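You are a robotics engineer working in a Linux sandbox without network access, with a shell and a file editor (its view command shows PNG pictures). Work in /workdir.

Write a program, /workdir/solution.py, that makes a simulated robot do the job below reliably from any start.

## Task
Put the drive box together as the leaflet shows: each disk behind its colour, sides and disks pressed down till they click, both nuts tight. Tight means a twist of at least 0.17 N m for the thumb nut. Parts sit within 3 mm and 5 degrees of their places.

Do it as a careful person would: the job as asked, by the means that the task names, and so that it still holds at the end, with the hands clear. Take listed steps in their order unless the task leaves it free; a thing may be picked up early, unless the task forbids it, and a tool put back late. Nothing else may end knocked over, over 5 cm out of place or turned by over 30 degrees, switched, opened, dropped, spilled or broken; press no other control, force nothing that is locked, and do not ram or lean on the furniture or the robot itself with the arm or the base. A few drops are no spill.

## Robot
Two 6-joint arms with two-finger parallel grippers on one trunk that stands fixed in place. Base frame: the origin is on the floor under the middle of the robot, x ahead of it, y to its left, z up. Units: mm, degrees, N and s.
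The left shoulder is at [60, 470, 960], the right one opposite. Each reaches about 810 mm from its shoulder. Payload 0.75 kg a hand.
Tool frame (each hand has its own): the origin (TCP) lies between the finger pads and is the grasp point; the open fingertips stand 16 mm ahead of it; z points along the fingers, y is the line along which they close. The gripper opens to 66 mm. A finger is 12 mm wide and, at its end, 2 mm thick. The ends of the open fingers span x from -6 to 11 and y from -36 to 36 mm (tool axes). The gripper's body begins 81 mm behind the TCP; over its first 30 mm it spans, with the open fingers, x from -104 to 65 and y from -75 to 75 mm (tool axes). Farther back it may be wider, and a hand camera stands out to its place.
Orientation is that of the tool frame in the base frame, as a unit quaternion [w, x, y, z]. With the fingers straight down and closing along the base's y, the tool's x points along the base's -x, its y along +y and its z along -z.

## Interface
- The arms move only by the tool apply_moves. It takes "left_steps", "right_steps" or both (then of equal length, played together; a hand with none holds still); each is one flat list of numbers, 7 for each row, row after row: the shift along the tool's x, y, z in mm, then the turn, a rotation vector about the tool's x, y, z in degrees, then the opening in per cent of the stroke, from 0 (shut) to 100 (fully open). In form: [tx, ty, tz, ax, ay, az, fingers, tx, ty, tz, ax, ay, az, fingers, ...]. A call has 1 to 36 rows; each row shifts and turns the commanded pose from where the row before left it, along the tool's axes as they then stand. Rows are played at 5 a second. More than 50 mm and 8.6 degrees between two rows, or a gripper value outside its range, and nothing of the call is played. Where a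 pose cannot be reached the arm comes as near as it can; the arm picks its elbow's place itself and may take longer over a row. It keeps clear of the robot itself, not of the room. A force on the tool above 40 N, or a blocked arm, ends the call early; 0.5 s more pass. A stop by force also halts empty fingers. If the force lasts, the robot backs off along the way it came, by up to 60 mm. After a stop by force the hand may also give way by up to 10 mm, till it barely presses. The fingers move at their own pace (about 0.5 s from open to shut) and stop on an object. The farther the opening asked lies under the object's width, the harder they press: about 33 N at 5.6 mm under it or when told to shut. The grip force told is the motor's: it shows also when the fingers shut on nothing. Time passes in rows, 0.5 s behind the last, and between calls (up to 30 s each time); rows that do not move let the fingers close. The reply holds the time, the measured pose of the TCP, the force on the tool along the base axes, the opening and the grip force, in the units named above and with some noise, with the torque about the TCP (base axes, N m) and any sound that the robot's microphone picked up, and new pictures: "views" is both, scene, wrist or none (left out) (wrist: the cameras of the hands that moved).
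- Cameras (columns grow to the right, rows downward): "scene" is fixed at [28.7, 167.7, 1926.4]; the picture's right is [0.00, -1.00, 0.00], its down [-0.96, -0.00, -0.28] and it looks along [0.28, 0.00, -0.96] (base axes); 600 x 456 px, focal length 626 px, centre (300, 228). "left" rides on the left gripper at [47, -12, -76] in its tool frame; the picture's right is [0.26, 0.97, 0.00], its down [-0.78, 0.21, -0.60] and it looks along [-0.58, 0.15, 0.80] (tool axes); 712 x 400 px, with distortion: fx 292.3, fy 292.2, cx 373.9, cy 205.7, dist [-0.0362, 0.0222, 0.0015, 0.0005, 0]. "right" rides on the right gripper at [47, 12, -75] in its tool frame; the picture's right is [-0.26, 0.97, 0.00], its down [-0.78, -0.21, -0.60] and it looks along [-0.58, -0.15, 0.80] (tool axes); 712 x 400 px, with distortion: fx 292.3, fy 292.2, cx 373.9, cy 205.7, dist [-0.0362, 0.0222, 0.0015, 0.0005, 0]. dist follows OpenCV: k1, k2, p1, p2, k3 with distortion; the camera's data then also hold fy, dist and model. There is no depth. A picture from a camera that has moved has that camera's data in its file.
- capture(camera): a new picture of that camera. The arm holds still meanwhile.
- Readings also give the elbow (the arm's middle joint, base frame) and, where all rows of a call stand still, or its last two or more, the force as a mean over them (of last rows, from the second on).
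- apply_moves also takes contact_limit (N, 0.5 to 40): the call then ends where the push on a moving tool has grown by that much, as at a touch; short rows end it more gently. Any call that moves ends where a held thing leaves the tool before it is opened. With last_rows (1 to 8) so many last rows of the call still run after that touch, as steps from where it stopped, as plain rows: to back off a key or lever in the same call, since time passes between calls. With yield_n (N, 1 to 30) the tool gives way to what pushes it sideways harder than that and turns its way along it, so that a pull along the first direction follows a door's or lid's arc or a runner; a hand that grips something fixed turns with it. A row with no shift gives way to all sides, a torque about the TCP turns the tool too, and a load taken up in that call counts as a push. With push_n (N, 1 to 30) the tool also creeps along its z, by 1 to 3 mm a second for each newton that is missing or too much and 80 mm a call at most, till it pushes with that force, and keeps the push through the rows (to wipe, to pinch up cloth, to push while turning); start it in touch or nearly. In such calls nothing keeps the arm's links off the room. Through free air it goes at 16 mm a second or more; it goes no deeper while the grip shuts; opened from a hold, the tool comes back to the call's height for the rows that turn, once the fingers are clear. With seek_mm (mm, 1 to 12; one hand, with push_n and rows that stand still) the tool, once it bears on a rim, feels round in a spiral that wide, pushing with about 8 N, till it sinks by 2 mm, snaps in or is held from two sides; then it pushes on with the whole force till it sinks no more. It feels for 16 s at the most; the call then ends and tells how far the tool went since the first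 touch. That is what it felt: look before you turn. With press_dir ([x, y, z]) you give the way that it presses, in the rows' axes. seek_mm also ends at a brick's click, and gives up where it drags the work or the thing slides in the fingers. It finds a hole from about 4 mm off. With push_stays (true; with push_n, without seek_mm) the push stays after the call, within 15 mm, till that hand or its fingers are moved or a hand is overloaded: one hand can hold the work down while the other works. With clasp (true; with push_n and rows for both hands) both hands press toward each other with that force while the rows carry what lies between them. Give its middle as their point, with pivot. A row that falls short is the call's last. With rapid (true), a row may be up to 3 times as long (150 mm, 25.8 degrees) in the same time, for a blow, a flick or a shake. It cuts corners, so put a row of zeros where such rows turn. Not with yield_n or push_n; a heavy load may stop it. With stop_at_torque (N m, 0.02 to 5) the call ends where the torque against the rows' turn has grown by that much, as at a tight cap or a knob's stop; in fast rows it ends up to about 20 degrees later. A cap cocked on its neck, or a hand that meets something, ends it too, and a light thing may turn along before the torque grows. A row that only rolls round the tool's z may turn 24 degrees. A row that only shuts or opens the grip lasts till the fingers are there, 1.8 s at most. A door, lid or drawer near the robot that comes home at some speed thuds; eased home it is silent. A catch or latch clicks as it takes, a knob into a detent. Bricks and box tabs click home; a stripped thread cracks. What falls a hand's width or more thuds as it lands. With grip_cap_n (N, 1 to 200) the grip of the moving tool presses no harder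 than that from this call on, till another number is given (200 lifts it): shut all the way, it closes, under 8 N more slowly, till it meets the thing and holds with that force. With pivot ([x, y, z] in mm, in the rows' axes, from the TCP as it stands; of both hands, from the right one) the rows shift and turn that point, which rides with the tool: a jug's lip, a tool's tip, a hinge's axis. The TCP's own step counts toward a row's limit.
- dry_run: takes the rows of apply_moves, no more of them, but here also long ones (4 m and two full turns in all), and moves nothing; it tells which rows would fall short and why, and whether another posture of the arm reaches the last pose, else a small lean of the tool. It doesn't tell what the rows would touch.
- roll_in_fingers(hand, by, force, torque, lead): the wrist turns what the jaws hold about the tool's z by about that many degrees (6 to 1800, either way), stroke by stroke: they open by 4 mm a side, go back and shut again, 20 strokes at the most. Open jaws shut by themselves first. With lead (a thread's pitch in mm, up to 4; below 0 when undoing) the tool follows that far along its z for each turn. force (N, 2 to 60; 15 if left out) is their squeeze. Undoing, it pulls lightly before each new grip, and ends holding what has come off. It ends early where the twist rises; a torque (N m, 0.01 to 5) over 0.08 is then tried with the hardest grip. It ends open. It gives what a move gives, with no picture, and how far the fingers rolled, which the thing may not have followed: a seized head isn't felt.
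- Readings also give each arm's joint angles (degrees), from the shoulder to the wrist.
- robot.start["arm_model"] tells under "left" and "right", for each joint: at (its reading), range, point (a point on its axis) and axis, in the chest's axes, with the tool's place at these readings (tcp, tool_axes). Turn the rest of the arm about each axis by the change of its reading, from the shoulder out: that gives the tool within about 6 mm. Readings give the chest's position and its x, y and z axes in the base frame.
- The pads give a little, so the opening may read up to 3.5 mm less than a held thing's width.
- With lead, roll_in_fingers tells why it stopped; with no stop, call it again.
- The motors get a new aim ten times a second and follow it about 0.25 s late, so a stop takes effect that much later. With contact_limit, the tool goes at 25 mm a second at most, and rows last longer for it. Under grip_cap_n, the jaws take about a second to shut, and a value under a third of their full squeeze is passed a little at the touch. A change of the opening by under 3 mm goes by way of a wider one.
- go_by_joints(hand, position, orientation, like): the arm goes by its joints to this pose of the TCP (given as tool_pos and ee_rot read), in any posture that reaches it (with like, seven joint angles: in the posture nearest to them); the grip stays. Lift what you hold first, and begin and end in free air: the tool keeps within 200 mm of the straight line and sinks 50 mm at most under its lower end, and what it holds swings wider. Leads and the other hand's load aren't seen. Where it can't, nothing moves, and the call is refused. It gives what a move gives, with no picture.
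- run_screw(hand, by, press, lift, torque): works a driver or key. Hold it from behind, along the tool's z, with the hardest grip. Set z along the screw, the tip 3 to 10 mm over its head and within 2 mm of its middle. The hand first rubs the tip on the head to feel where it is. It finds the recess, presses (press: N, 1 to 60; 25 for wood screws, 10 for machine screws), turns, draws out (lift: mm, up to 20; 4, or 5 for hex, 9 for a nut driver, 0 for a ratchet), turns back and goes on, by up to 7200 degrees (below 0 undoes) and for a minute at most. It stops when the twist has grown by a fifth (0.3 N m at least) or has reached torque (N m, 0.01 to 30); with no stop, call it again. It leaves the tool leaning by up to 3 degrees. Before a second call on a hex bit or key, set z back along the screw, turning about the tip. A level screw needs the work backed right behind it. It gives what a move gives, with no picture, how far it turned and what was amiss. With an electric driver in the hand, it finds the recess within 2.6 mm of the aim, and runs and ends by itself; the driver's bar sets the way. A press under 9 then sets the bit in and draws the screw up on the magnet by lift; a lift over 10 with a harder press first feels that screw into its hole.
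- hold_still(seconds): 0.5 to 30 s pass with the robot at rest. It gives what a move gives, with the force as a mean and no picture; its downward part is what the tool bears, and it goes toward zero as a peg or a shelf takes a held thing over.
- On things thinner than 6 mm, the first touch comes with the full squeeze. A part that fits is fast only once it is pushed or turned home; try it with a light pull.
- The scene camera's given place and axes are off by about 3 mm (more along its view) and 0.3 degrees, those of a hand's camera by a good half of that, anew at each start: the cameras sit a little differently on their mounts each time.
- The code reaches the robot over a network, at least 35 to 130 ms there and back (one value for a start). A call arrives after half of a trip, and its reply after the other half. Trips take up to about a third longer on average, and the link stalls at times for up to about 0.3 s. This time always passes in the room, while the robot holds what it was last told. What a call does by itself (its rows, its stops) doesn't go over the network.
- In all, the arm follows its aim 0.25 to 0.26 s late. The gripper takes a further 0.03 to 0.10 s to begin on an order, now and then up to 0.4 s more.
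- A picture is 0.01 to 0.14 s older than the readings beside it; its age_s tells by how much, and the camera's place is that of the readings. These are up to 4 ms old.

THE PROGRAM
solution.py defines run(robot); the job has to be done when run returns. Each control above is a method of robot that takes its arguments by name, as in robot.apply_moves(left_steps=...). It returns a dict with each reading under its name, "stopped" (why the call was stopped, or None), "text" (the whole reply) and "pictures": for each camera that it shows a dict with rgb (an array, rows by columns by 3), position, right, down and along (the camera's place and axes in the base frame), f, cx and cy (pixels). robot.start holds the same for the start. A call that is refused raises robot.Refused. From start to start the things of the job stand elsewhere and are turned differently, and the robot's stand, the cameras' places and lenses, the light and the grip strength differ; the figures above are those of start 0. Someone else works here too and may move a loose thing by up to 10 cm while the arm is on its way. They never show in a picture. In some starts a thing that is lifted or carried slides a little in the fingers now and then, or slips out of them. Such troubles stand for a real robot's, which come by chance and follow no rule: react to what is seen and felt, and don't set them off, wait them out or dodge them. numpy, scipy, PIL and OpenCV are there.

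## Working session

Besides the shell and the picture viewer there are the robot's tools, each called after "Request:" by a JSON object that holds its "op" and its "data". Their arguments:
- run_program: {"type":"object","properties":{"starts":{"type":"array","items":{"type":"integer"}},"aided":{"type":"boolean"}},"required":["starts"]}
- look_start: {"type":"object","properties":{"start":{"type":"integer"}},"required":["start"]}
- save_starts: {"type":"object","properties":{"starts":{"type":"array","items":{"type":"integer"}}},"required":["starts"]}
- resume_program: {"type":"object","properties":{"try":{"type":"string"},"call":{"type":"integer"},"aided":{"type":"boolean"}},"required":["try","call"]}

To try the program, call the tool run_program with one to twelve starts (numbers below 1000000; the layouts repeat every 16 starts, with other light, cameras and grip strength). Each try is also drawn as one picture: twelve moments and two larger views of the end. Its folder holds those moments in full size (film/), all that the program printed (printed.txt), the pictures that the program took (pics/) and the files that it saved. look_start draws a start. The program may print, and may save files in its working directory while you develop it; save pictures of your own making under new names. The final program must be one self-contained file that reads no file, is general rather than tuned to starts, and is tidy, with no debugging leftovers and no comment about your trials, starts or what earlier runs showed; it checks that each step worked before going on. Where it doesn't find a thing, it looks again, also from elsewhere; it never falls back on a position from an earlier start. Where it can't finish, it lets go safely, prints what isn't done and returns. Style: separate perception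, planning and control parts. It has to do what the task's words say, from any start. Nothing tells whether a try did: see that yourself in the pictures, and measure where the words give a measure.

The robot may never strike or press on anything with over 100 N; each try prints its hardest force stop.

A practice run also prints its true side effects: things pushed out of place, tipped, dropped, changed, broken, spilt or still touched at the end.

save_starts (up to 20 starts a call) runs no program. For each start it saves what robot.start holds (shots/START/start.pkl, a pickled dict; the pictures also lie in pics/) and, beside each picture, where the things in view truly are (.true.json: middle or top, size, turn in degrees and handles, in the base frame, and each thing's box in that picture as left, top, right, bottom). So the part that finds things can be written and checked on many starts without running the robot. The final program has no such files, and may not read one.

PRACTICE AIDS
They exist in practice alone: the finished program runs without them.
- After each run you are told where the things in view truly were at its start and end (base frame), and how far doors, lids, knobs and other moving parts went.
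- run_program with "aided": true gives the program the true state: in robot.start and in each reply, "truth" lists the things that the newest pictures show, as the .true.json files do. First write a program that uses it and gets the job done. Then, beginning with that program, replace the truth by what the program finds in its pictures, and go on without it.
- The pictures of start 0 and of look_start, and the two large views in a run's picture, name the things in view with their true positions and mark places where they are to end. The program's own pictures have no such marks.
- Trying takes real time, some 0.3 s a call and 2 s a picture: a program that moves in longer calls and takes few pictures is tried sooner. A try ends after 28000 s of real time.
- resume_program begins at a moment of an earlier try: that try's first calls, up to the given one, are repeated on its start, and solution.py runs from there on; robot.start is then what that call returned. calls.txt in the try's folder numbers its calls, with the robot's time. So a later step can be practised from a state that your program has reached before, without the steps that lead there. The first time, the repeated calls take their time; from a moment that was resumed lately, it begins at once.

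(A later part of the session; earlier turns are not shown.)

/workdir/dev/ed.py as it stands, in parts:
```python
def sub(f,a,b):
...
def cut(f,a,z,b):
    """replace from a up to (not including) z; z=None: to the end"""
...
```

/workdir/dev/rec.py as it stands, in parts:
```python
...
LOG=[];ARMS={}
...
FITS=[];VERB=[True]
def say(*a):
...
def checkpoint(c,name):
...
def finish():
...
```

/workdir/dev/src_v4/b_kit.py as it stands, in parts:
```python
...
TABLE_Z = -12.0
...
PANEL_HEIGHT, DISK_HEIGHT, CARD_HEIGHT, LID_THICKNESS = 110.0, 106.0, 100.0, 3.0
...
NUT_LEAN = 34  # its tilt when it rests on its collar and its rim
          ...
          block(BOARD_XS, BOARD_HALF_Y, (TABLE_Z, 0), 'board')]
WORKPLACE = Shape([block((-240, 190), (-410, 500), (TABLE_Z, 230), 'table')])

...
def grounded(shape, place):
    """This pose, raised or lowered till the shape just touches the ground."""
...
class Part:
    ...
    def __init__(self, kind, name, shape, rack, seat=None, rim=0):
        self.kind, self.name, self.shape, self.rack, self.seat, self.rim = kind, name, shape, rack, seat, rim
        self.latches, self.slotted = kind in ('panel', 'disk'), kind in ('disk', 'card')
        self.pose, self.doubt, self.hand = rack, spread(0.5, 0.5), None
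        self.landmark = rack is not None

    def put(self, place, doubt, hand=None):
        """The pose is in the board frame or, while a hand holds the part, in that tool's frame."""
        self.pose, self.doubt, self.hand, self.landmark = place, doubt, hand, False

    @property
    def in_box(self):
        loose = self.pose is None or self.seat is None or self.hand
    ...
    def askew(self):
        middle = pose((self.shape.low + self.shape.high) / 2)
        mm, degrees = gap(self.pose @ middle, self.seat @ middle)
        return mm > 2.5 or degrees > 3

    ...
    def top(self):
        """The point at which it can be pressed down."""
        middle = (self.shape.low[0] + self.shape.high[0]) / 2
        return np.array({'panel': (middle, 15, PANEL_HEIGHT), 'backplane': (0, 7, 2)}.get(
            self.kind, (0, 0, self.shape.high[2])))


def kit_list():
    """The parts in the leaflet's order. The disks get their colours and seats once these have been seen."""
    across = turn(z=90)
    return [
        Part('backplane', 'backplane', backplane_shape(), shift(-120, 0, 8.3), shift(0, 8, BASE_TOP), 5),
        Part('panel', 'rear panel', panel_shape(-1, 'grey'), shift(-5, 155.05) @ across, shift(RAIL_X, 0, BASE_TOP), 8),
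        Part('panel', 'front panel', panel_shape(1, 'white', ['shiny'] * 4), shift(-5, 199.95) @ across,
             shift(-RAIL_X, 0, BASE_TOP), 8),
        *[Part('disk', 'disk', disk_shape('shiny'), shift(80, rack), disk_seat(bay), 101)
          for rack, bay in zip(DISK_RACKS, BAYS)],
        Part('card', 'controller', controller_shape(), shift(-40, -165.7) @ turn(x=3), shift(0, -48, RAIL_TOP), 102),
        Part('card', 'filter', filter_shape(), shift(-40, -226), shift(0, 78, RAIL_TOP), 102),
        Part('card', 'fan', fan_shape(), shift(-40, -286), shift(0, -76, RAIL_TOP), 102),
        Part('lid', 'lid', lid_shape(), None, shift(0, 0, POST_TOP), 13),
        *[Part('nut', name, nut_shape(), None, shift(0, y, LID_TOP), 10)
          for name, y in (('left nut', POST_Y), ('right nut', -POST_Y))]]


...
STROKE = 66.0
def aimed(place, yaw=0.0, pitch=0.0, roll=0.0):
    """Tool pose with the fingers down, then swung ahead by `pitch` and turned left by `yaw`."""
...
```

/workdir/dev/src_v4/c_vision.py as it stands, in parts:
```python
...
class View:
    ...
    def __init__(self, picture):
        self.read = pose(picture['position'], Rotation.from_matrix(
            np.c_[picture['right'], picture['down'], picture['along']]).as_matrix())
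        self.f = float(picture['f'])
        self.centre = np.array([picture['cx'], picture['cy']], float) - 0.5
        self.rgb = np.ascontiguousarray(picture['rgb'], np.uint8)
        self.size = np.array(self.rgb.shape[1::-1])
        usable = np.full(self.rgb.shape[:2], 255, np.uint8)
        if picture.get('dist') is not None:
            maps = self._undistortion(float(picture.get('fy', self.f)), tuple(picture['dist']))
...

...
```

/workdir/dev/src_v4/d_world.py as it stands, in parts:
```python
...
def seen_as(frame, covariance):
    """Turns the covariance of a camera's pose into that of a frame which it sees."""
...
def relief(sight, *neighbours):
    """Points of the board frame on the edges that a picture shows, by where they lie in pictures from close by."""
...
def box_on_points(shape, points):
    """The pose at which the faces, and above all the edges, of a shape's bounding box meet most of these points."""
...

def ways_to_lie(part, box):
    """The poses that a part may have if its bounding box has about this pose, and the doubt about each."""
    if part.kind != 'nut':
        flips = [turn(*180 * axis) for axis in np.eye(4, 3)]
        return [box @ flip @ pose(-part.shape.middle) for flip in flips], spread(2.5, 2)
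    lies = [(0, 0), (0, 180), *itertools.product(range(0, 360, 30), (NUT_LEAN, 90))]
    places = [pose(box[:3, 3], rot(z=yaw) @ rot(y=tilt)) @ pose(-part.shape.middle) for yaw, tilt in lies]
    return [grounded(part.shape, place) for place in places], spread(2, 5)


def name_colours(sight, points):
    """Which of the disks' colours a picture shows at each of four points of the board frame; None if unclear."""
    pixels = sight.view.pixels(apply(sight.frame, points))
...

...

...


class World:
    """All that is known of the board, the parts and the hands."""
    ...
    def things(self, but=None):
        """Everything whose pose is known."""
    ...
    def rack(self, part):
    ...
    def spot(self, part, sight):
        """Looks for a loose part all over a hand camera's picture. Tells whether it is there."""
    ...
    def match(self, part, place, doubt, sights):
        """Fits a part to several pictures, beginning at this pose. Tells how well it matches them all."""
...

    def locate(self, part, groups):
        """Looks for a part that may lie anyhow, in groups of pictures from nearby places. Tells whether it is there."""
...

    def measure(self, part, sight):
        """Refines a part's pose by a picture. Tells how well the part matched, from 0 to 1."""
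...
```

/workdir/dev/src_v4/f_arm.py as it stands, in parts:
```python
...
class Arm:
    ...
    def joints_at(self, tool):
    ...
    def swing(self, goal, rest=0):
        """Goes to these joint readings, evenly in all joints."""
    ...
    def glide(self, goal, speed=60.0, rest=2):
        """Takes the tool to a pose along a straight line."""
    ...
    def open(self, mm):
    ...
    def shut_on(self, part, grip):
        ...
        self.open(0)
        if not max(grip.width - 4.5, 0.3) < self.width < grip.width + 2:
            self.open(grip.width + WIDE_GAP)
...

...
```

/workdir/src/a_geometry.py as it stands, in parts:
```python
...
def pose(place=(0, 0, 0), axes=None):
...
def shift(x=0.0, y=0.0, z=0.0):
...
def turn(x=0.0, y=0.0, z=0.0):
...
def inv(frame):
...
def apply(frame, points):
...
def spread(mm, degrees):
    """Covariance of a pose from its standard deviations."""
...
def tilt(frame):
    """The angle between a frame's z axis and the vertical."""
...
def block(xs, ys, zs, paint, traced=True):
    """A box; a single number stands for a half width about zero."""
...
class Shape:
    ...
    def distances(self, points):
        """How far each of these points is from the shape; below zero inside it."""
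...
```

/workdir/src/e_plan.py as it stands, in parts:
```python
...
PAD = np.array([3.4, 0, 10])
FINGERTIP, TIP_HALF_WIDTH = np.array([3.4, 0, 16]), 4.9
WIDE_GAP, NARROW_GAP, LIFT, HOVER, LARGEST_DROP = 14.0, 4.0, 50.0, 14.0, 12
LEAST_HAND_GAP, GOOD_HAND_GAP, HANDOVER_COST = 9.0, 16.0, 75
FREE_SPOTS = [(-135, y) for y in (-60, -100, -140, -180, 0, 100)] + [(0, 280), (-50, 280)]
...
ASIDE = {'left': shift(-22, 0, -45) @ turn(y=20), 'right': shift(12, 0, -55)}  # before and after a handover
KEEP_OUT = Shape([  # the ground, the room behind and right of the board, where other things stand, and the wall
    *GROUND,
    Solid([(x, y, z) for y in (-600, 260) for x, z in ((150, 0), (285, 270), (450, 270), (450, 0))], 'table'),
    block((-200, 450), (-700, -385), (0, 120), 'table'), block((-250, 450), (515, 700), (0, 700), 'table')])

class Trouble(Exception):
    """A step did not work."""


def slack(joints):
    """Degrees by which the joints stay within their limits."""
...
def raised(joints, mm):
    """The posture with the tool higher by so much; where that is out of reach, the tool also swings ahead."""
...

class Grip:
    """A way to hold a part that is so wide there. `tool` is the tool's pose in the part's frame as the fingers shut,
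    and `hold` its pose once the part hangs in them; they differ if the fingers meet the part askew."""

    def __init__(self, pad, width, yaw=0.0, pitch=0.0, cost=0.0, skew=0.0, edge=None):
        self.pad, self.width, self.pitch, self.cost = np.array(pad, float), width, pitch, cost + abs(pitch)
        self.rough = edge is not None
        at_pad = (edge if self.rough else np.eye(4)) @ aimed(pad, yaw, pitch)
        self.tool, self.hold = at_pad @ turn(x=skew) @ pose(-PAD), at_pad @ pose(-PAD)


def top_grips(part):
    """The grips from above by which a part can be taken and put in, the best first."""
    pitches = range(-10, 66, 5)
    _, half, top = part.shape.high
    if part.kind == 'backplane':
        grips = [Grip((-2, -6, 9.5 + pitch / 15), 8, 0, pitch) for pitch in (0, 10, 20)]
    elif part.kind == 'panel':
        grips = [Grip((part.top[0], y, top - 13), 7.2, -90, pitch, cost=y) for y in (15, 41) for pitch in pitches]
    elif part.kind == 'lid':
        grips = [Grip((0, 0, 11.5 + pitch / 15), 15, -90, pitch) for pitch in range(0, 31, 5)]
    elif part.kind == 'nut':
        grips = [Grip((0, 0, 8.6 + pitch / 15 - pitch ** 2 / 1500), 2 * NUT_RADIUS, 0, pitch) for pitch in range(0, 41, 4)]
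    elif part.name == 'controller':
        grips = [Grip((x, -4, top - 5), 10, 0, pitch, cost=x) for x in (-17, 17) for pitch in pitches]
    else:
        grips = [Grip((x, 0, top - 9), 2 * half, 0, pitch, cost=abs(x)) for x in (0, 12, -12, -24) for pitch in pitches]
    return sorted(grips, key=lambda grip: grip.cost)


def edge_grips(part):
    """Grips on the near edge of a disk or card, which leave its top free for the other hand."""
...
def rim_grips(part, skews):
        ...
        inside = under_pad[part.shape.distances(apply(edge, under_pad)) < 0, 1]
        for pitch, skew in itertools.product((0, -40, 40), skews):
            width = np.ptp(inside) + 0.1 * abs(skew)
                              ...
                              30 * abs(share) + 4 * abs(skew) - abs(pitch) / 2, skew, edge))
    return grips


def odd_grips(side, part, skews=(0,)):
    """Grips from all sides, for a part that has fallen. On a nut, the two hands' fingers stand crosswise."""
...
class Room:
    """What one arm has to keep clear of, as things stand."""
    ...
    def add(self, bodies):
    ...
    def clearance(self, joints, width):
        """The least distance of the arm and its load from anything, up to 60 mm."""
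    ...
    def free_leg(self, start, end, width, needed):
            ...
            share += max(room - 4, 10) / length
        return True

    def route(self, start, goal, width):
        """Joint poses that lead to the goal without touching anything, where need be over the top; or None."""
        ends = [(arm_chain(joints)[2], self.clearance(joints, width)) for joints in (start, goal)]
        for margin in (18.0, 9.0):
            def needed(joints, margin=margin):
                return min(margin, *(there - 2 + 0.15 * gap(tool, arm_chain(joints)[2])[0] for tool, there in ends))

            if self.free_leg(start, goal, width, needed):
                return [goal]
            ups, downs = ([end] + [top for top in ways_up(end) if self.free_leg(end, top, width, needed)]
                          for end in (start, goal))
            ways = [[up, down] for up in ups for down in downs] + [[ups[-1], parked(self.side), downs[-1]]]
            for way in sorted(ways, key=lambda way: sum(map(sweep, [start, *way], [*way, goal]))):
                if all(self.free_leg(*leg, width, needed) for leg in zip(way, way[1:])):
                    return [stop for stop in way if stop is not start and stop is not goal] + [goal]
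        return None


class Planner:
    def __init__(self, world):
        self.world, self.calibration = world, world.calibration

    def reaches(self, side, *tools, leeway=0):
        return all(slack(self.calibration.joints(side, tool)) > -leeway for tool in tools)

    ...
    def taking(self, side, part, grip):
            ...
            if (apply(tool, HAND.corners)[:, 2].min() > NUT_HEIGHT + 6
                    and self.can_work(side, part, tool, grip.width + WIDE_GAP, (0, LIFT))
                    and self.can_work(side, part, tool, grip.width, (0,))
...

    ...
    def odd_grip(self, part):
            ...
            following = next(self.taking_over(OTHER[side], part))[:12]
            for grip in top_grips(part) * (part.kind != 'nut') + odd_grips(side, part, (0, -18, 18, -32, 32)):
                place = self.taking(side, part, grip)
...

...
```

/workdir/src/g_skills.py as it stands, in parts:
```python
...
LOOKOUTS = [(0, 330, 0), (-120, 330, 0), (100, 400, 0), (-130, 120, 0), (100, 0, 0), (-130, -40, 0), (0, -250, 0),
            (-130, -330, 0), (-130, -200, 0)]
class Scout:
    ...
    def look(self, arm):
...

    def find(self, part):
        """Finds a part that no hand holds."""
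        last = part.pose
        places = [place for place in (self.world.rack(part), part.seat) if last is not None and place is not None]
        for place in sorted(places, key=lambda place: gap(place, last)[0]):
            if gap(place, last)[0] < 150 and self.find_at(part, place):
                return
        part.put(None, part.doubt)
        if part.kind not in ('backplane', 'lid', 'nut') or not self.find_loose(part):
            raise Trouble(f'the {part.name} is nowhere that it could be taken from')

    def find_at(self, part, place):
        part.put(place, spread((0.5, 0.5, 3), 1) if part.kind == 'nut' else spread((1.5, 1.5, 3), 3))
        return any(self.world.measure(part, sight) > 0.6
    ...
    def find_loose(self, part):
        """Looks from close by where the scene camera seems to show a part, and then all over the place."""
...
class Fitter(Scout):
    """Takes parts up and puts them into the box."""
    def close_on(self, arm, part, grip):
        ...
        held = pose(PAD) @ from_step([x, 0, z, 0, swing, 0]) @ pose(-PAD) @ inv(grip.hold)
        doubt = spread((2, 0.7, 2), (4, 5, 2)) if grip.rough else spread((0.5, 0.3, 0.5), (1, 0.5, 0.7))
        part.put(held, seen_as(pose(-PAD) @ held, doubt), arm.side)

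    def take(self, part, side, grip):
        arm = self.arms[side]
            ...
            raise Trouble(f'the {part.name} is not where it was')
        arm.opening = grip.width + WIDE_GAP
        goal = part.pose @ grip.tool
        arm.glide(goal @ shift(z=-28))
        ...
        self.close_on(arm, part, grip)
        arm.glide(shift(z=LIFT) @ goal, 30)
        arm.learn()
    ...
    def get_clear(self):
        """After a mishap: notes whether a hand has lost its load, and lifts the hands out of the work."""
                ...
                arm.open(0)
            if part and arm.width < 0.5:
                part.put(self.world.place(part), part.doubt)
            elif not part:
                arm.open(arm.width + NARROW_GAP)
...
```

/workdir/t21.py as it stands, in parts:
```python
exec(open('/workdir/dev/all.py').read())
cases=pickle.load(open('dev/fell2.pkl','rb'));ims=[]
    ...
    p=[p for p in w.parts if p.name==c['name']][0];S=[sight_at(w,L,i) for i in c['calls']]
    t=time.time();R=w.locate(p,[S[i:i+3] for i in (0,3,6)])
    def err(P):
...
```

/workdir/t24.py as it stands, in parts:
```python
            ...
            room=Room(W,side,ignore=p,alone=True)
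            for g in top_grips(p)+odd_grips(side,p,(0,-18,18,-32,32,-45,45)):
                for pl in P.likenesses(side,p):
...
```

```bash
cd /workdir && cat > /tmp/ed2.py <<'E'
exec(open('/workdir/dev/ed.py').read())
P='src/e_plan.py'
cut(P,'class Grip:','def top_grips','''class Grip:
    """A way to hold a part. `tool` is the tool's pose in the part's frame as the fingers shut, `hold` its pose once
    the part hangs in them, and `width` their opening as they meet the part."""
    lift, doubt = LIFT, spread((0.5, 0.3, 0.5), (1, 0.5, 0.7))

    def __init__(self, pad, width, yaw=0.0, pitch=0.0, cost=0.0):
        self.tool = self.hold = aimed(pad, yaw, pitch) @ pose(-PAD)
        self.pad, self.width, self.pitch, self.cost = np.array(pad, float), width, pitch, cost + abs(pitch)

    def holds(self, opening):
        """Whether shut fingers with this opening have the part."""
        return max(self.width - 4.5, EMPTY) < opening < self.width + 2


class RimGrip(Grip):
    """A grip on an edge of a flat part. The fingers may meet it askew; they then turn it straight as it is lifted."""
    lift, doubt = 90.0, spread((2, 0.7, 2), (4, 5, 2))
    BITE = 14.0

    def __init__(self, edge, thickness, pitch, skew, cost):
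        width = (thickness + self.BITE * np.sin(np.radians(abs(skew)))) / np.cos(np.radians(skew))
        super().__init__(edge[:3, 3], width, cost=cost + abs(pitch) / 2 + 4 * abs(skew))
        inward, to_tool = edge @ aimed((0, 0, 0), 0, pitch), shift(z=self.BITE) @ pose(-FINGERTIP)
        askew = shift(y=-np.sign(skew) * thickness / 2) @ turn(x=skew) @ shift(y=np.sign(skew) * width / 2)
        self.tool, self.hold = inward @ askew @ to_tool, inward @ to_tool

    def holds(self, opening):
        return EMPTY < opening < self.width + 5


''')
sub(P,"WIDE_GAP, NARROW_GAP, LIFT, HOVER, LARGEST_DROP = 14.0, 4.0, 50.0, 14.0, 12\n","WIDE_GAP, NARROW_GAP, EMPTY = 14.0, 4.0, 0.4\nLIFT, HOVER, LARGEST_DROP = 50.0, 14.0, 12\n")
cut(P,"        for pitch, skew in itertools.product((0, -40, 40), skews):","    return grips\n\n\ndef odd",'''        grips += [RimGrip(edge @ shift(y=inside.min() + np.ptp(inside) / 2), np.ptp(inside), pitch, skew, 30 * abs(share))
                  for pitch in (0, -40, 40) for skew in skews]
''')
sub(P,"(0, -18, 18, -32, 32)","range(-45, 46, 15)")
sub(P,"grip.width + WIDE_GAP, (0, LIFT))","grip.width + WIDE_GAP, (0, grip.lift))")
sub('src/f_arm.py',"if not max(grip.width - 4.5, 0.3) < self.width < grip.width + 2:","if not grip.holds(self.width):")
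G='src/g_skills.py'
cut(G,"        doubt = spread((2, 0.7, 2)","    def take(","        part.put(held, seen_as(pose(-PAD) @ held, grip.doubt), arm.side)\n\n")
sub(G,"arm.glide(shift(z=LIFT) @ goal, 30)","arm.glide(shift(z=grip.lift) @ goal, 30)")
sub(G,'''            if part and arm.width < 0.5:
                part.put(self.world.place(part), part.doubt)
''','''            if part and arm.width < EMPTY:
                part.put(self.world.place(part), part.doubt)
                part.fallen = True
''')
cut(G,"    def find(self, part):","    def find_at",'''    def find(self, part):
        """Finds a part that no hand holds."""
        last = part.seat if part.last_seen is None else part.last_seen
        for place in (self.world.rack(part), part.seat) if part.last_seen is not None else ():
            if place is not None and np.hypot(*(place - last)[:2, 3]) < 60 and self.find_at(part, place):
                return
        part.put(None, part.doubt)
        lies_flat = part.kind in ('backplane', 'lid', 'nut') and not part.fallen
        if not (lies_flat and self.find_loose(part) or self.find_fallen(part, last)):
            part.pose, part.last_seen = None, last
            raise Trouble(f'the {part.name} is nowhere to be seen')

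''')
sub(G,'''                    return True
        return False


# ====''','''                    return True
        return False

    def side_sights(self, arm):
        """Looks from a little beside where a hand's camera stands, along each of the picture's axes."""
        middle, room = arm.tool, Room(self.world, arm.side)
        for step in (shift(x=35), shift(y=35)):
            for joints in (arm.joints_at(middle @ step), arm.joints_at(middle @ inv(step))):
                if slack(joints) > 0 and room.clearance(joints, STROKE) > 20:
                    arm.swing(joints, rest=3)
                    yield self.look(arm)
                    break

    def find_fallen(self, part, last):
        """Looks for a part that may lie anyhow: under the place where it last was, and then farther and farther off."""
        under = apply(last, part.shape.middle) * (1, 1, 0)
        for target in [under, *sorted(LOOKOUTS, key=lambda lookout: np.linalg.norm(lookout - under))[:4]]:
            sights = self.sights(np.add(target, (0, 0, 20)), 230 if part.kind == 'nut' else 310,
                                 ((0, 5), (50, 35), (-45, 35)))
            groups = [[sight, *self.side_sights(self.arms[sight.camera])] for sight in sights]
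            if groups and self.world.locate(part, groups, last):
                return True
        return False


# ====''')
B='src/b_kit.py'
sub(B,'''        self.landmark = rack is not None
''','''        self.landmark, self.fallen, self.last_seen = rack is not None, False, rack
''')
sub(B,'''place, doubt, hand, False
''','''place, doubt, hand, False
        if place is not None and not hand:
            self.last_seen = place
''')
sub(B,"block((-240, 190), (-410, 500)","block((-240, 215), (-420, 500)")
sub(B,"middle = pose((self.shape.low + self.shape.high) / 2)","middle = pose(self.shape.middle)")
cut(B,"        middle = (self.shape.low[0]","\n\ndef kit_list",'''        tops = {'panel': (self.shape.middle[0], 15, PANEL_HEIGHT), 'backplane': (0, 7, 2)}
        return np.array(tops.get(self.kind, (0, 0, self.shape.high[2])))
''')
D='src/d_world.py'
cut(D,"def ways_to_lie","def name_colours",'''def ways_to_lie(part, box):
    """The poses that a part may have if its bounding box has about this pose, each with the doubt about it."""
    middle = pose(-part.shape.middle)
    if part.kind != 'nut':
        return [(box @ turn(*180 * axis) @ middle, seen_as(middle, spread(2.5, 2.5))) for axis in np.eye(4, 3)]
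    lies = [turn(z=yaw) @ turn(y=lean) @ middle
            for yaw, lean in [(0, 0), (0, 180), *itertools.product(range(0, 360, 30), (NUT_LEAN, 90))]]
    return [(grounded(part.shape, pose(box[:3, 3]) @ lie), seen_as(lie, spread((2, 2, 0.3), (0.5, 0.5, 8))))
            for lie in lies]


''')
cut(D,"    def locate(","    def measure(",'''    def locate(self, part, groups, last):
        """Looks for a part that may lie anyhow, in groups of pictures from nearby places. Of poses that look alike it
        takes the one nearest to the last known. Tells whether the part is there."""
        sights = [group[0] for group in groups]
        for other in self.parts:
            if other.pose is None and other.kind != part.kind:
                any(self.spot(other, sight) for sight in sights)
            elif other.pose is not None and not other.in_box:
                other.doubt = other.doubt + spread(0.5, 1.5)
                for sight in sights:
                    self.measure(other, sight)
        points = np.vstack([relief(*group) for group in groups])
        points = points[(WORKPLACE.distances(points) < 0) & (KEEP_OUT.distances(points) > -25)]
        for other in self.things(but=part):
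            points = points[other.shape.distances(apply(inv(self.place(other)), points)) > 3.5]
        trials = [(place, spread(2, 2)) for place in (self.rack(part), part.seat) if place is not None]
        while len(points) > 15 and len(trials) < 12:
            trials += ways_to_lie(part, box_on_points(part.shape, points))
            points = points[part.shape.distances(apply(inv(trials[-1][0]), points)) > 8]
        rated = []
        for place, doubt in trials:
            score, corners = self.match(part, place, doubt, sights), apply(part.pose, part.shape.corners)
            moved = np.linalg.norm(corners - apply(last, part.shape.corners), axis=1).mean()
            if score > self.GOOD_FIT and corners[:, 2].min() > TABLE_Z - 4:
                rated.append((score - moved / (5000 if part.kind == 'nut' else 1000), part.pose, part.doubt))
        part.put(*max(rated, key=lambda each: each[0], default=(0, None, part.doubt))[1:])
        self.rated = rated #DBG
        return bool(rated)

''')
s=open('/workdir/'+P).read();i=s.index('KEEP_OUT = Shape');j=s.index('\n\nclass Trouble');k=s[i:j]
sub(P,k,'');sub(B,'WORKPLACE = ',k+'WORKPLACE = ')
E
python3 /tmp/ed2.py && sed -i 's/(0,-18,18,-32,32,-45,45)/range(-45,46,15)/' t24.py && python3 - <<'E'
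s=open('/workdir/t21.py').read()
s=s.replace("R=w.locate(p,[S[i:i+3] for i in (0,3,6)])","p.pose=None;w.locate(p,[S[i:i+3] for i in (0,3,6)],shift(z=60)@(p.rack if p.rack is not None else shift(-120,-200)));R=w.rated")
open('/workdir/t21.py','w').write(s)
E
(python3 t24.py '1,5,8,10,18,20,26,27,32,35,37,39,44' > /tmp/a.txt 2>&1 & python3 t21.py 0 1 2 3 4 5 6 7 8 9 10 11 12 > /tmp/b.txt 2>&1; wait); cat /tmp/a.txt;cut -c1-170 /tmp/b.txt
```

```text
Traceback (most recent call last):
  File "/workdir/t24.py", line 27, in <module>
    o=f'{how} steep{180-tilt(tl):.0f} '+chain(c,p,*plan)[0]
                                        ~~~~~^^^^^^^^^^^
  File "<string>", line 3, in chain
AttributeError: 'RimGrip' object has no attribute 'rough'
0 left nut 24 0.95 [0,-1,0] t0/0 x1.0 | 0.74 [0,-1,4] t180/0 x-1.0
1 green disk 35 0.69 [0,0,0] t51/51 x1.0 | 0.65 [0,0,0] t51/51 x-1.0 | 0.40 [0,-6,-4] t129/51 x-1.0
2 left nut 32 0.76 [0,0,0] t179/180 x-1.0 | 0.72 [-1,0,-4] t1/180 x1.0 | 0.55 [-1,0,0] t33/180 x0.8 | 0.52 [-1,-1,1] t34/180 x0.4 | 0.50 [-1,0,1] t33/180 x0.8
3 yellow disk 32 
4 left nut 24 0.91 [1,0,0] t1/0 x1.0 | 0.71 [1,0,4] t180/0 x-1.0 | 0.52 [3,1,1] t33/0 x-0.7 | 0.51 [2,2,1] t33/0 x-0.5 | 0.50 [3,1,1] t33/0 x-0.7
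5 yellow disk 30 0.68 [0,0,0] t90/90 x-1.0 | 0.43 [2,0,3] t91/90 x1.0
6 rear panel 81 0.51 [-1,4,7] t155/25 x-0.0 | 0.45 [-2,4,4] t26/25 x0.0 | 0.33 [2,-1,-5] t154/25 x-0.0
7 left nut 33 0.87 [0,0,1] t90/90 x-0.0 | 0.87 [0,0,1] t90/90 x-0.0 | 0.78 [3,-4,1] t90/90 x0.0 | 0.77 [3,-4,1] t90/90 x0.0 | 0.68 [0,-6,1] t90/90 x0.0
8 left nut 27 0.96 [0,0,0] t0/0 x1.0 | 0.76 [1,0,4] t180/0 x-1.0 | 0.51 [2,2,1] t34/0 x-0.5 | 0.50 [-2,-3,3] t90/0 x0.0 | 0.50 [3,0,4] t90/0 x0.0
9 left nut 24 
10 yellow disk 28 0.77 [1,0,0] t30/30 x1.0 | 0.74 [0,0,0] t30/30 x-1.0
11 left nut 24 0.93 [0,0,0] t180/180 x-1.0 | 0.83 [0,1,-4] t0/180 x1.0 | 0.55 [1,-3,3] t90/180 x0.0 | 0.53 [1,2,4] t90/180 x-0.0 | 0.53 [-1,1,1] t34/180 x0.8
12 left nut 19 0.63 [0,0,0] t0/0 x1.0
```

```bash
cd /workdir && sed -i 's/g\.rough/isinstance(g,RimGrip)/g' t19.py && cat dev/full.py dev/rec.py && python3 t24.py '1,5,8,10,18,20,26,27,32,35,37,39,44'
```

```text
_run=run;_iwr=install_with_retries;_print=print
def print(*a): say('TROUBLE',*a);_print(*a)
def install_with_retries(c,p):
    _iwr(c,p);checkpoint(c,p.name+' in')
def run(robot):
    LOG.append(dict(robot.start))
    try: _run(robot)
    except Exception: traceback.print_exc()
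    finally: finish()


import pickle,time,os,traceback
np.set_printoptions(precision=2,suppress=True,linewidth=200)
LOG=[];ARMS={}
_call=Link.call
def _rec(self,name,**a):
    r=_call(self,name,**a);d=dict(r);d['call']=name;d['args']={k:v for k,v in a.items() if 'steps' not in k};LOG.append(d);return r
Link.call=_rec
_play=Arm.play
def _p(self,aims,rest=0,**o):
    r=_play(self,aims,rest,**o);LOG[-1].update(side=self.side,aim=self.aim.copy(),q=self.joints.copy(),sense=self.sense.copy(),tool=self.tool,tag=TAG[0]);return r
Arm.play=_p
TAG=['']
FITS=[];VERB=[True]
def say(*a):
    s=' '.join(str(x) for x in a).replace(', ',' ');open('trace.txt','a').write(f'[{len(LOG)-1+BASE[0]}] '+s+'\n')
BASE=[0]
_fit=Fit.__init__
def _f(self,view,group,frame,cov,hiders=()):
    _fit(self,view,group,frame,cov,hiders)
    if self.count>=12: FITS.append(dict(call=view.call,cam=view.cam,n=len(group),points=apply(self.frame@inv(self._last),self.outline.points),found=self.found,score=self.score,frame=self.frame))
Fit.__init__=_f
_ref=Fit._refine
def _r(self,*a): self._last=self.frame;_ref(self,*a)
Fit._refine=_r
_view=View.__init__
def _v(self,p):
    _view(self,p);self.call,self.cam=next(((i+BASE[0],c) for i in range(len(LOG)-1,-1,-1) for c,x in LOG[i].get('pictures',{}).items() if x is p),(-1,''))
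View.__init__=_v
_see=World.see
def _s(self,side,*a,**k):
    T=self.tool(side);S=_see(self,side,*a,**k);say('see',side,round(S.score,2),to_step(inv(T)@self.tool(side))[:3].round(1).tolist());return S
World.see=_s
_BT=[np.eye(4)]
def BT(sight):
    for t in LOG[sight.view.call-BASE[0]].get('truth',[]):
        if t['name']=='drive box base': _BT[0]=pose((*t['centre'][:2],752),rot(z=wrap(t['yaw']+90,180)))
    return _BT[0]
_meas=World.measure
def _m(self,part,sight,*a,**k):
    T=part.pose;r=_meas(self,part,sight,*a,**k)
    try:
        est=apply(BT(sight)@self.place(part),(part.shape.low*(1,1,0)+part.shape.high)/2)
        tr=sorted([(np.round(t['centre']-est,1).tolist(),t['tilt']) for t in LOG[sight.view.call-BASE[0]].get('truth',[]) if part.name.split()[-1 if 'nut' in part.name else 0] in t['name'] and 'job' not in t['name']],key=lambda t:np.linalg.norm(t[0]))
        say('measure',part.name,sight.camera[0],sight.view.call,round(r,2),FITS[-1]['found'].size,'step',to_step(inv(T)@part.pose).round(1).tolist(),'off',to_step(inv(part.seat)@self.place(part)).round(1).tolist(),*tr[:1])
    except Exception as e: say('dbg',repr(e))
    return r
World.measure=_m
_call2=Link.call
def _c(self,name,**a):
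    q0=dict(self.world.joints)
    try: r=_call2(self,name,**a)
    except self.robot.Refused as e: LOG.append({'call':name,'refused':str(e)});say('NOTE refused',name,e);raise
    if name=='go_by_joints' and abs(self.world.joints[a['hand']]-q0[a['hand']]).max()>1.2: say('NOTE anchor',(self.world.joints[a['hand']]-q0[a['hand']]).round(1).tolist())
    if r.get('heard'): say('SOUND',r['heard'])
    if r['stopped']: say('STOPPED',r['stopped'])
    if 'out of reach' in r['text']: say('REACH')
    for s in SIDES:
        if s+'_steps' in a:
            held=[p for p in self.world.parts if p.hand==s];T=self.world.tool(s)
            say(' mv',s[0],*([to_step(inv(p.seat)@self.world.place(p)).round(1).tolist() for p in held] or ['tip',apply(T,FINGERTIP).round(1).tolist()]),'w',r[s+'_width'],'F',np.round(r[s+'_contact_force']).astype(int).tolist(),'Mz',r[s+'_moment'][2],'tw',round(float(np.dot(r[s+'_moment'],T[:3,2])/T[2,2]),2),'g',r[s+'_grip_force'])
    return r
Link.call=_c
def checkpoint(c,name):
    r=c.link.robot;rep=c.link.reply;c.link.robot=c.link.reply=None
    st=dict(call=len(LOG)-1+BASE[0],cal=c.world.calibration.__dict__,clicks=c.link.clicks,parts={p.name:{k:v for k,v in p.__dict__.items() if k!='shape'} for p in c.world.parts},arms={s:{k:v for k,v in a.__dict__.items() if k not in('link','world')} for s,a in c.arms.items()})
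    c.link.robot=r;c.link.reply=rep;pickle.dump(st,open(f'cp_{st["call"]}.pkl','wb'));say('CHECKPOINT',name,max(l.get('time_s',0) for l in LOG),c.world.calibration.state[:4])
def restore(c,path):
    st=pickle.load(open(path,'rb'));BASE[0]=st['call'];c.world.calibration.__dict__.update(st['cal'])
    c.link.clicks=st.get('clicks',6);c.world.parts[2].shape=panel_shape(1,'white',DISK_COLOURS)
    for p,(n,d) in zip(c.world.parts,st['parts'].items()):
        p.__dict__.update({k:v for k,v in d.items() if k in('pose','doubt','hand','landmark','name','rack') or k=='seat' and p.kind=='nut'})
        if p.kind=='disk': p.shape=disk_shape(n.split()[0])
    for s,d in st['arms'].items(): c.arms[s].__dict__.update(d)
def finish():
    for l in LOG:
        for p in l.get('pictures',{}).values(): p['png']=cv2.imencode('.png',np.asarray(p.pop('rgb'),np.uint8))[1]
    pickle.dump([{}]*BASE[0]+LOG,open('log.pkl','wb'));pickle.dump(FITS,open('fits.pkl','wb'))
1 controller [ -59. -147.   23.] 86 2s odd steep48 r0.0~221 l0(t30 g27 AA)
5 front panel [  4. 271.   6.] 89 4s NONE['l c200 st44 [13 -7 -4 -7 10]', 'l c221 st44 [12 -8 -4 -6  6]', 'l c221 st44 [11 -8 -4 -6  9]']
8 front panel [  0. 172.  54.] 14 6s NONE['l c200 st52 [11  3 -3  0 20]', 'l c200 st52 [12 26 -3  0 21]', 'l c201 st59 [ 9 52 -2 -1 22]']
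10 fan [  47. -240.   29.] 90 4s odd steep45 r0.0~221 l10(t30 g48 SA)
18 rear panel [ -5. 175.  77.] 26 2s odd steep35 l0.0~161
20 fan [ -46. -362.    4.] 100 7s NONE['r c221 st39 [30  4 -4 -7 17]', 'r c221 st38 [26  8 -7 -8 10]', 'r c221 st38 [ 4  9 -7 -8  5]']
26 controller [  37. -207.   24.] 79 5s NONE['l c221 st39 [-3 24 -4  1  7]', 'r c221 st39 [-7 24 -4  1  7]', 'l c161 st53 [ 5 -5 -5 -4  8]']
27 front panel [  4. 220.  32.] 110 3s odd steep49 l0.0~161 r0.0~(t155 g38 SA) l0(t90 g60 AA)
32 red disk [ 152. -223.   39.] 117 4s odd steep37 r0.0~140 l0(t77 g60 AA)
35 green disk [  88. -249.   54.] 51 6s odd steep21 r0.0~120 l0.0~(t50 g24 AA) r85(t0 g41 AA) l0(t15 g24 AA)
37 yellow disk [  74. -198.   52.] 56 6s odd steep27 r0.0~221 l0.0~(t0 g18 AA) r85(t0 g41 AA) l0(t15 g24 AA)
39 yellow disk [  89. -202.   27.] 90 7s NONE['r c200 st45 [11 13 -6 -6 -1]', 'r c201 st45 [-2 13 -7 -7 -2]', 'r c221 st45 [13 13 -9 -9  9]']
44 yellow disk [  80. -138.   59.] 30 12s NONE['l c161 st34 [ 5 86  1  1 11]', 'l c161 st34 [ 2 95  2  2 11]', 'r c69 st52 [ 4 76 -2  2  5]']
```

```bash
cd /workdir && sed -n '/^class Fit/,$p' src/c_vision.py
```

```text
class Fit:
    """The pose, in a camera's frame, at which a rigid group of shapes matches the picture best."""
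    NOISE = 0.9

    def __init__(self, view, group, frame, covariance, hiders=()):
        """`group` lists (shape, pose in the group); `frame` and `covariance` tell where it is expected."""
        self.view, self.group, self.hiders = view, group, hiders
        self.expected, self.covariance = frame, covariance
        self.frame, self.information = frame, np.zeros((6, 6))
        self.count, self.score = 0, 0.0
        outline = self._outline(frame)
        if len(outline.points) < 12:
            return
        motion = np.einsum('ij,ijk->ik', outline.normals, outline.motion(view, frame))
        doubt = np.sqrt(np.percentile(np.einsum('ij,jk,ik->i', motion, covariance, motion), 80))
        if doubt > 1.5:
            self.frame = self._search(outline, doubt)
            outline = self._outline(self.frame)
        self._refine(outline, 5, (2.0, 1.5, 1.1, 0.9))
        self._refine(self._outline(self.frame), 3, (0.9, 0.7, 0.6, 0.6))

    def _outline(self, frame):
        return Outline(self.view, [(shape, frame @ place) for shape, place in self.group], self.hiders)

    def _search(self, outline, doubt):
        """Random search from coarse to fine for the step that lays most points on a fitting edge."""
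        rng = np.random.default_rng(0)
        root = np.linalg.cholesky(self.covariance + 1e-9 * np.eye(6))
        crowd = rng.normal(size=(2500, 6)) * 1.3
        anchor = np.zeros(6)
        blur = max(doubt / 3, 1.2)
        for stage in itertools.count():
            if stage % 3 == 0:
                frame = self.expected @ from_step(root @ anchor)
                outline = self._outline(frame) if stage else outline
                if len(outline.points) < 12:
                    return self.expected
                some = slice(None, None, 1 + len(outline.points) // 600)
                reach = int(min(3 * doubt + 4, 90))
                _, size, likeness = outline.strengths(self.view, np.arange(-reach, reach + 1.0))
                worth = (likeness * size ** 2 / (size ** 2 + 0.1 ** 2) * outline.weight[:, None])[some]
                worth = (worth / outline.weight[some].sum()).astype(np.float32)
                motion = np.einsum('ij,ijk->ik', outline.normals, outline.motion(self.view, frame))[some] @ root
            soft = cv2.dilate(worth, np.ones((1, 2 * int(blur / 2) + 1), np.uint8))
            soft = cv2.GaussianBlur(soft, (2 * int(3 * blur) + 1, 1), 0.6 * blur)
            soft[:, [0, -1]] = 0.5 * soft.mean(1, keepdims=True)
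            columns = np.clip(np.rint((crowd - anchor) @ motion.T) + reach, 0, 2 * reach).astype(np.int32)
            scores = soft[np.arange(len(soft)), columns].sum(1) - 0.002 * (crowd ** 2).sum(1)
            best = crowd[np.argsort(-scores)[:40]]
            if blur < 0.9:
                return self.expected @ from_step(root @ best[0])
            if stage % 3 == 2:
                anchor = best[0]
            blur *= 0.75
            scatter = np.linalg.cholesky(np.linalg.inv(motion.T @ motion / len(motion) / blur ** 2 * 2 + 4 * np.eye(6)))
            crowd = np.vstack([best, np.repeat(best, 25, axis=0) + rng.normal(size=(1000, 6)) @ scatter.T])

    def _refine(self, outline, reach, widths):
        self.outline, self.count, self.score = outline, len(outline.points), 0.0
        if self.count < 12:
            return
        places, worth = outline.matches(self.view, reach)
        motion = np.einsum('ij,ijk->ik', outline.normals, outline.motion(self.view, self.frame))
        prior = np.linalg.inv(self.covariance)
        home = to_step(inv(self.frame) @ self.expected)
        step = np.zeros(6)
        for width in np.repeat(widths, 3):
            miss = places - (motion @ step)[:, None]
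            belief = worth * np.exp(-0.5 * (miss / width) ** 2)
            belief /= belief.sum(1, keepdims=True) + 0.15
            weight = outline.weight / self.NOISE ** 2
            self.information = motion.T @ (motion * (weight * belief.sum(1))[:, None])
            pull = motion.T @ (weight * (belief * places).sum(1))
            step = np.linalg.solve(self.information + prior, pull + prior @ home)
        self.frame = self.frame @ from_step(step)
        self.pull = pull - self.information @ step
        self.found = ((np.abs(miss) < 1.0) & (worth > 0.2)).any(1)
        self.score = float(np.average(self.found, weights=outline.weight))
```

```bash
cd /workdir && python3 - <<'E'
exec(open('/workdir/dev/ed.py').read())
P='src/e_plan.py';G='src/g_skills.py'
sub(P,"    lift, doubt = LIFT, spread","    room, lift, doubt = WIDE_GAP, LIFT, spread")
sub(P,"    lift, doubt = 90.0, spread","    room, lift, doubt = 10.0, 90.0, spread")
sub(P,"BITE = 14.0","BITE = 13.0")
sub(P,"grip.width + WIDE_GAP, (0, grip.lift))","grip.width + grip.room, (0, grip.lift))")
sub(G,'''        arm.opening = grip.width + WIDE_GAP
        goal = part.pose''','''        arm.opening = grip.width + grip.room
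        goal = part.pose''')
E
cat > dev/e14.py <<'E'

_take=Fitter.take;RNG=[None];DONE=set();_print=print
ODDS={'card':.7,'nut':1,'disk':.15,'panel':.2,'backplane':.3,'lid':.3}
def print(*a): say('TROUBLE',*a);_print(*a)
def take(c,p,side,grip):
    say('TAKE',p.name,side,type(grip).__name__,grip.pitch,round(grip.cost),round(grip.width,1));_take(c,p,side,grip);rng=RNG[0]
    if p.name not in DONE and not DONE.add(p.name) and rng.random()<ODDS[p.kind]:
        a=c.arms[p.hand];more=rng.choice([40,70]) if p.latches else 5 if p.kind=='nut' else rng.choice([5,5,25,50])
        a.swing(raised(a.joints,more)+rng.normal(size=6)*(.25,0,0,1,1,1))
        a.opening=a.width+12;a.swing(raised(a.joints,40),rest=2);raise Trouble('x')
Fitter.take=take
_ho=Fitter.hand_over
def ho(c,p): say('HANDOVER',p.name,p.hand);_ho(c,p)
Fitter.hand_over=ho
_loc=World.locate
def loc(w,p,groups,last):
    checkpoint(FIT[0],f'LOCATE {p.name} {[[s.view.call for s in g] for g in groups]}');World.measure=_meas;n=len(FITS)
    r=_loc(w,p,groups,last);World.measure=_m;del FITS[n:]
    say('LOCATED',[(round(s,2),apply(P,p.shape.middle).round().tolist(),round(tilt(P))) for s,P,_ in sorted(w.rated,key=lambda r:-r[0])[:3]]);return r
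World.locate=loc
_run=run;_iwr=install_with_retries;FIT=[None]
def install_with_retries(c,p):
    FIT[0]=c
    try: _iwr(c,p);checkpoint(c,p.name+' in')
    except Trouble as e:
        print('GIVEN UP',p.name);c.get_clear()
        if p.hand: a=c.arms[p.hand];a.open(66);p.put(None,p.doubt)
        if p.kind not in('card','nut','disk'): raise
def run(robot):
    LOG.append(dict(robot.start));RNG[0]=np.random.default_rng(int(abs(robot.start['pictures']['scene']['position'][0])*10))
    try: _run(robot)
    except Exception: traceback.print_exc()
    finally: finish()
E
sh dev/mk.sh e14 && timeout 500 python3 t2.py 0 5 2>&1 | tail
```

```text
== 5 [520. 125.]
The left nut has borne a twist read as 0.30 N m.
left nut left 0 280.0
The right nut has borne a twist read as 0.30 N m.
right nut left 32 110.0
438 711.0 79
```

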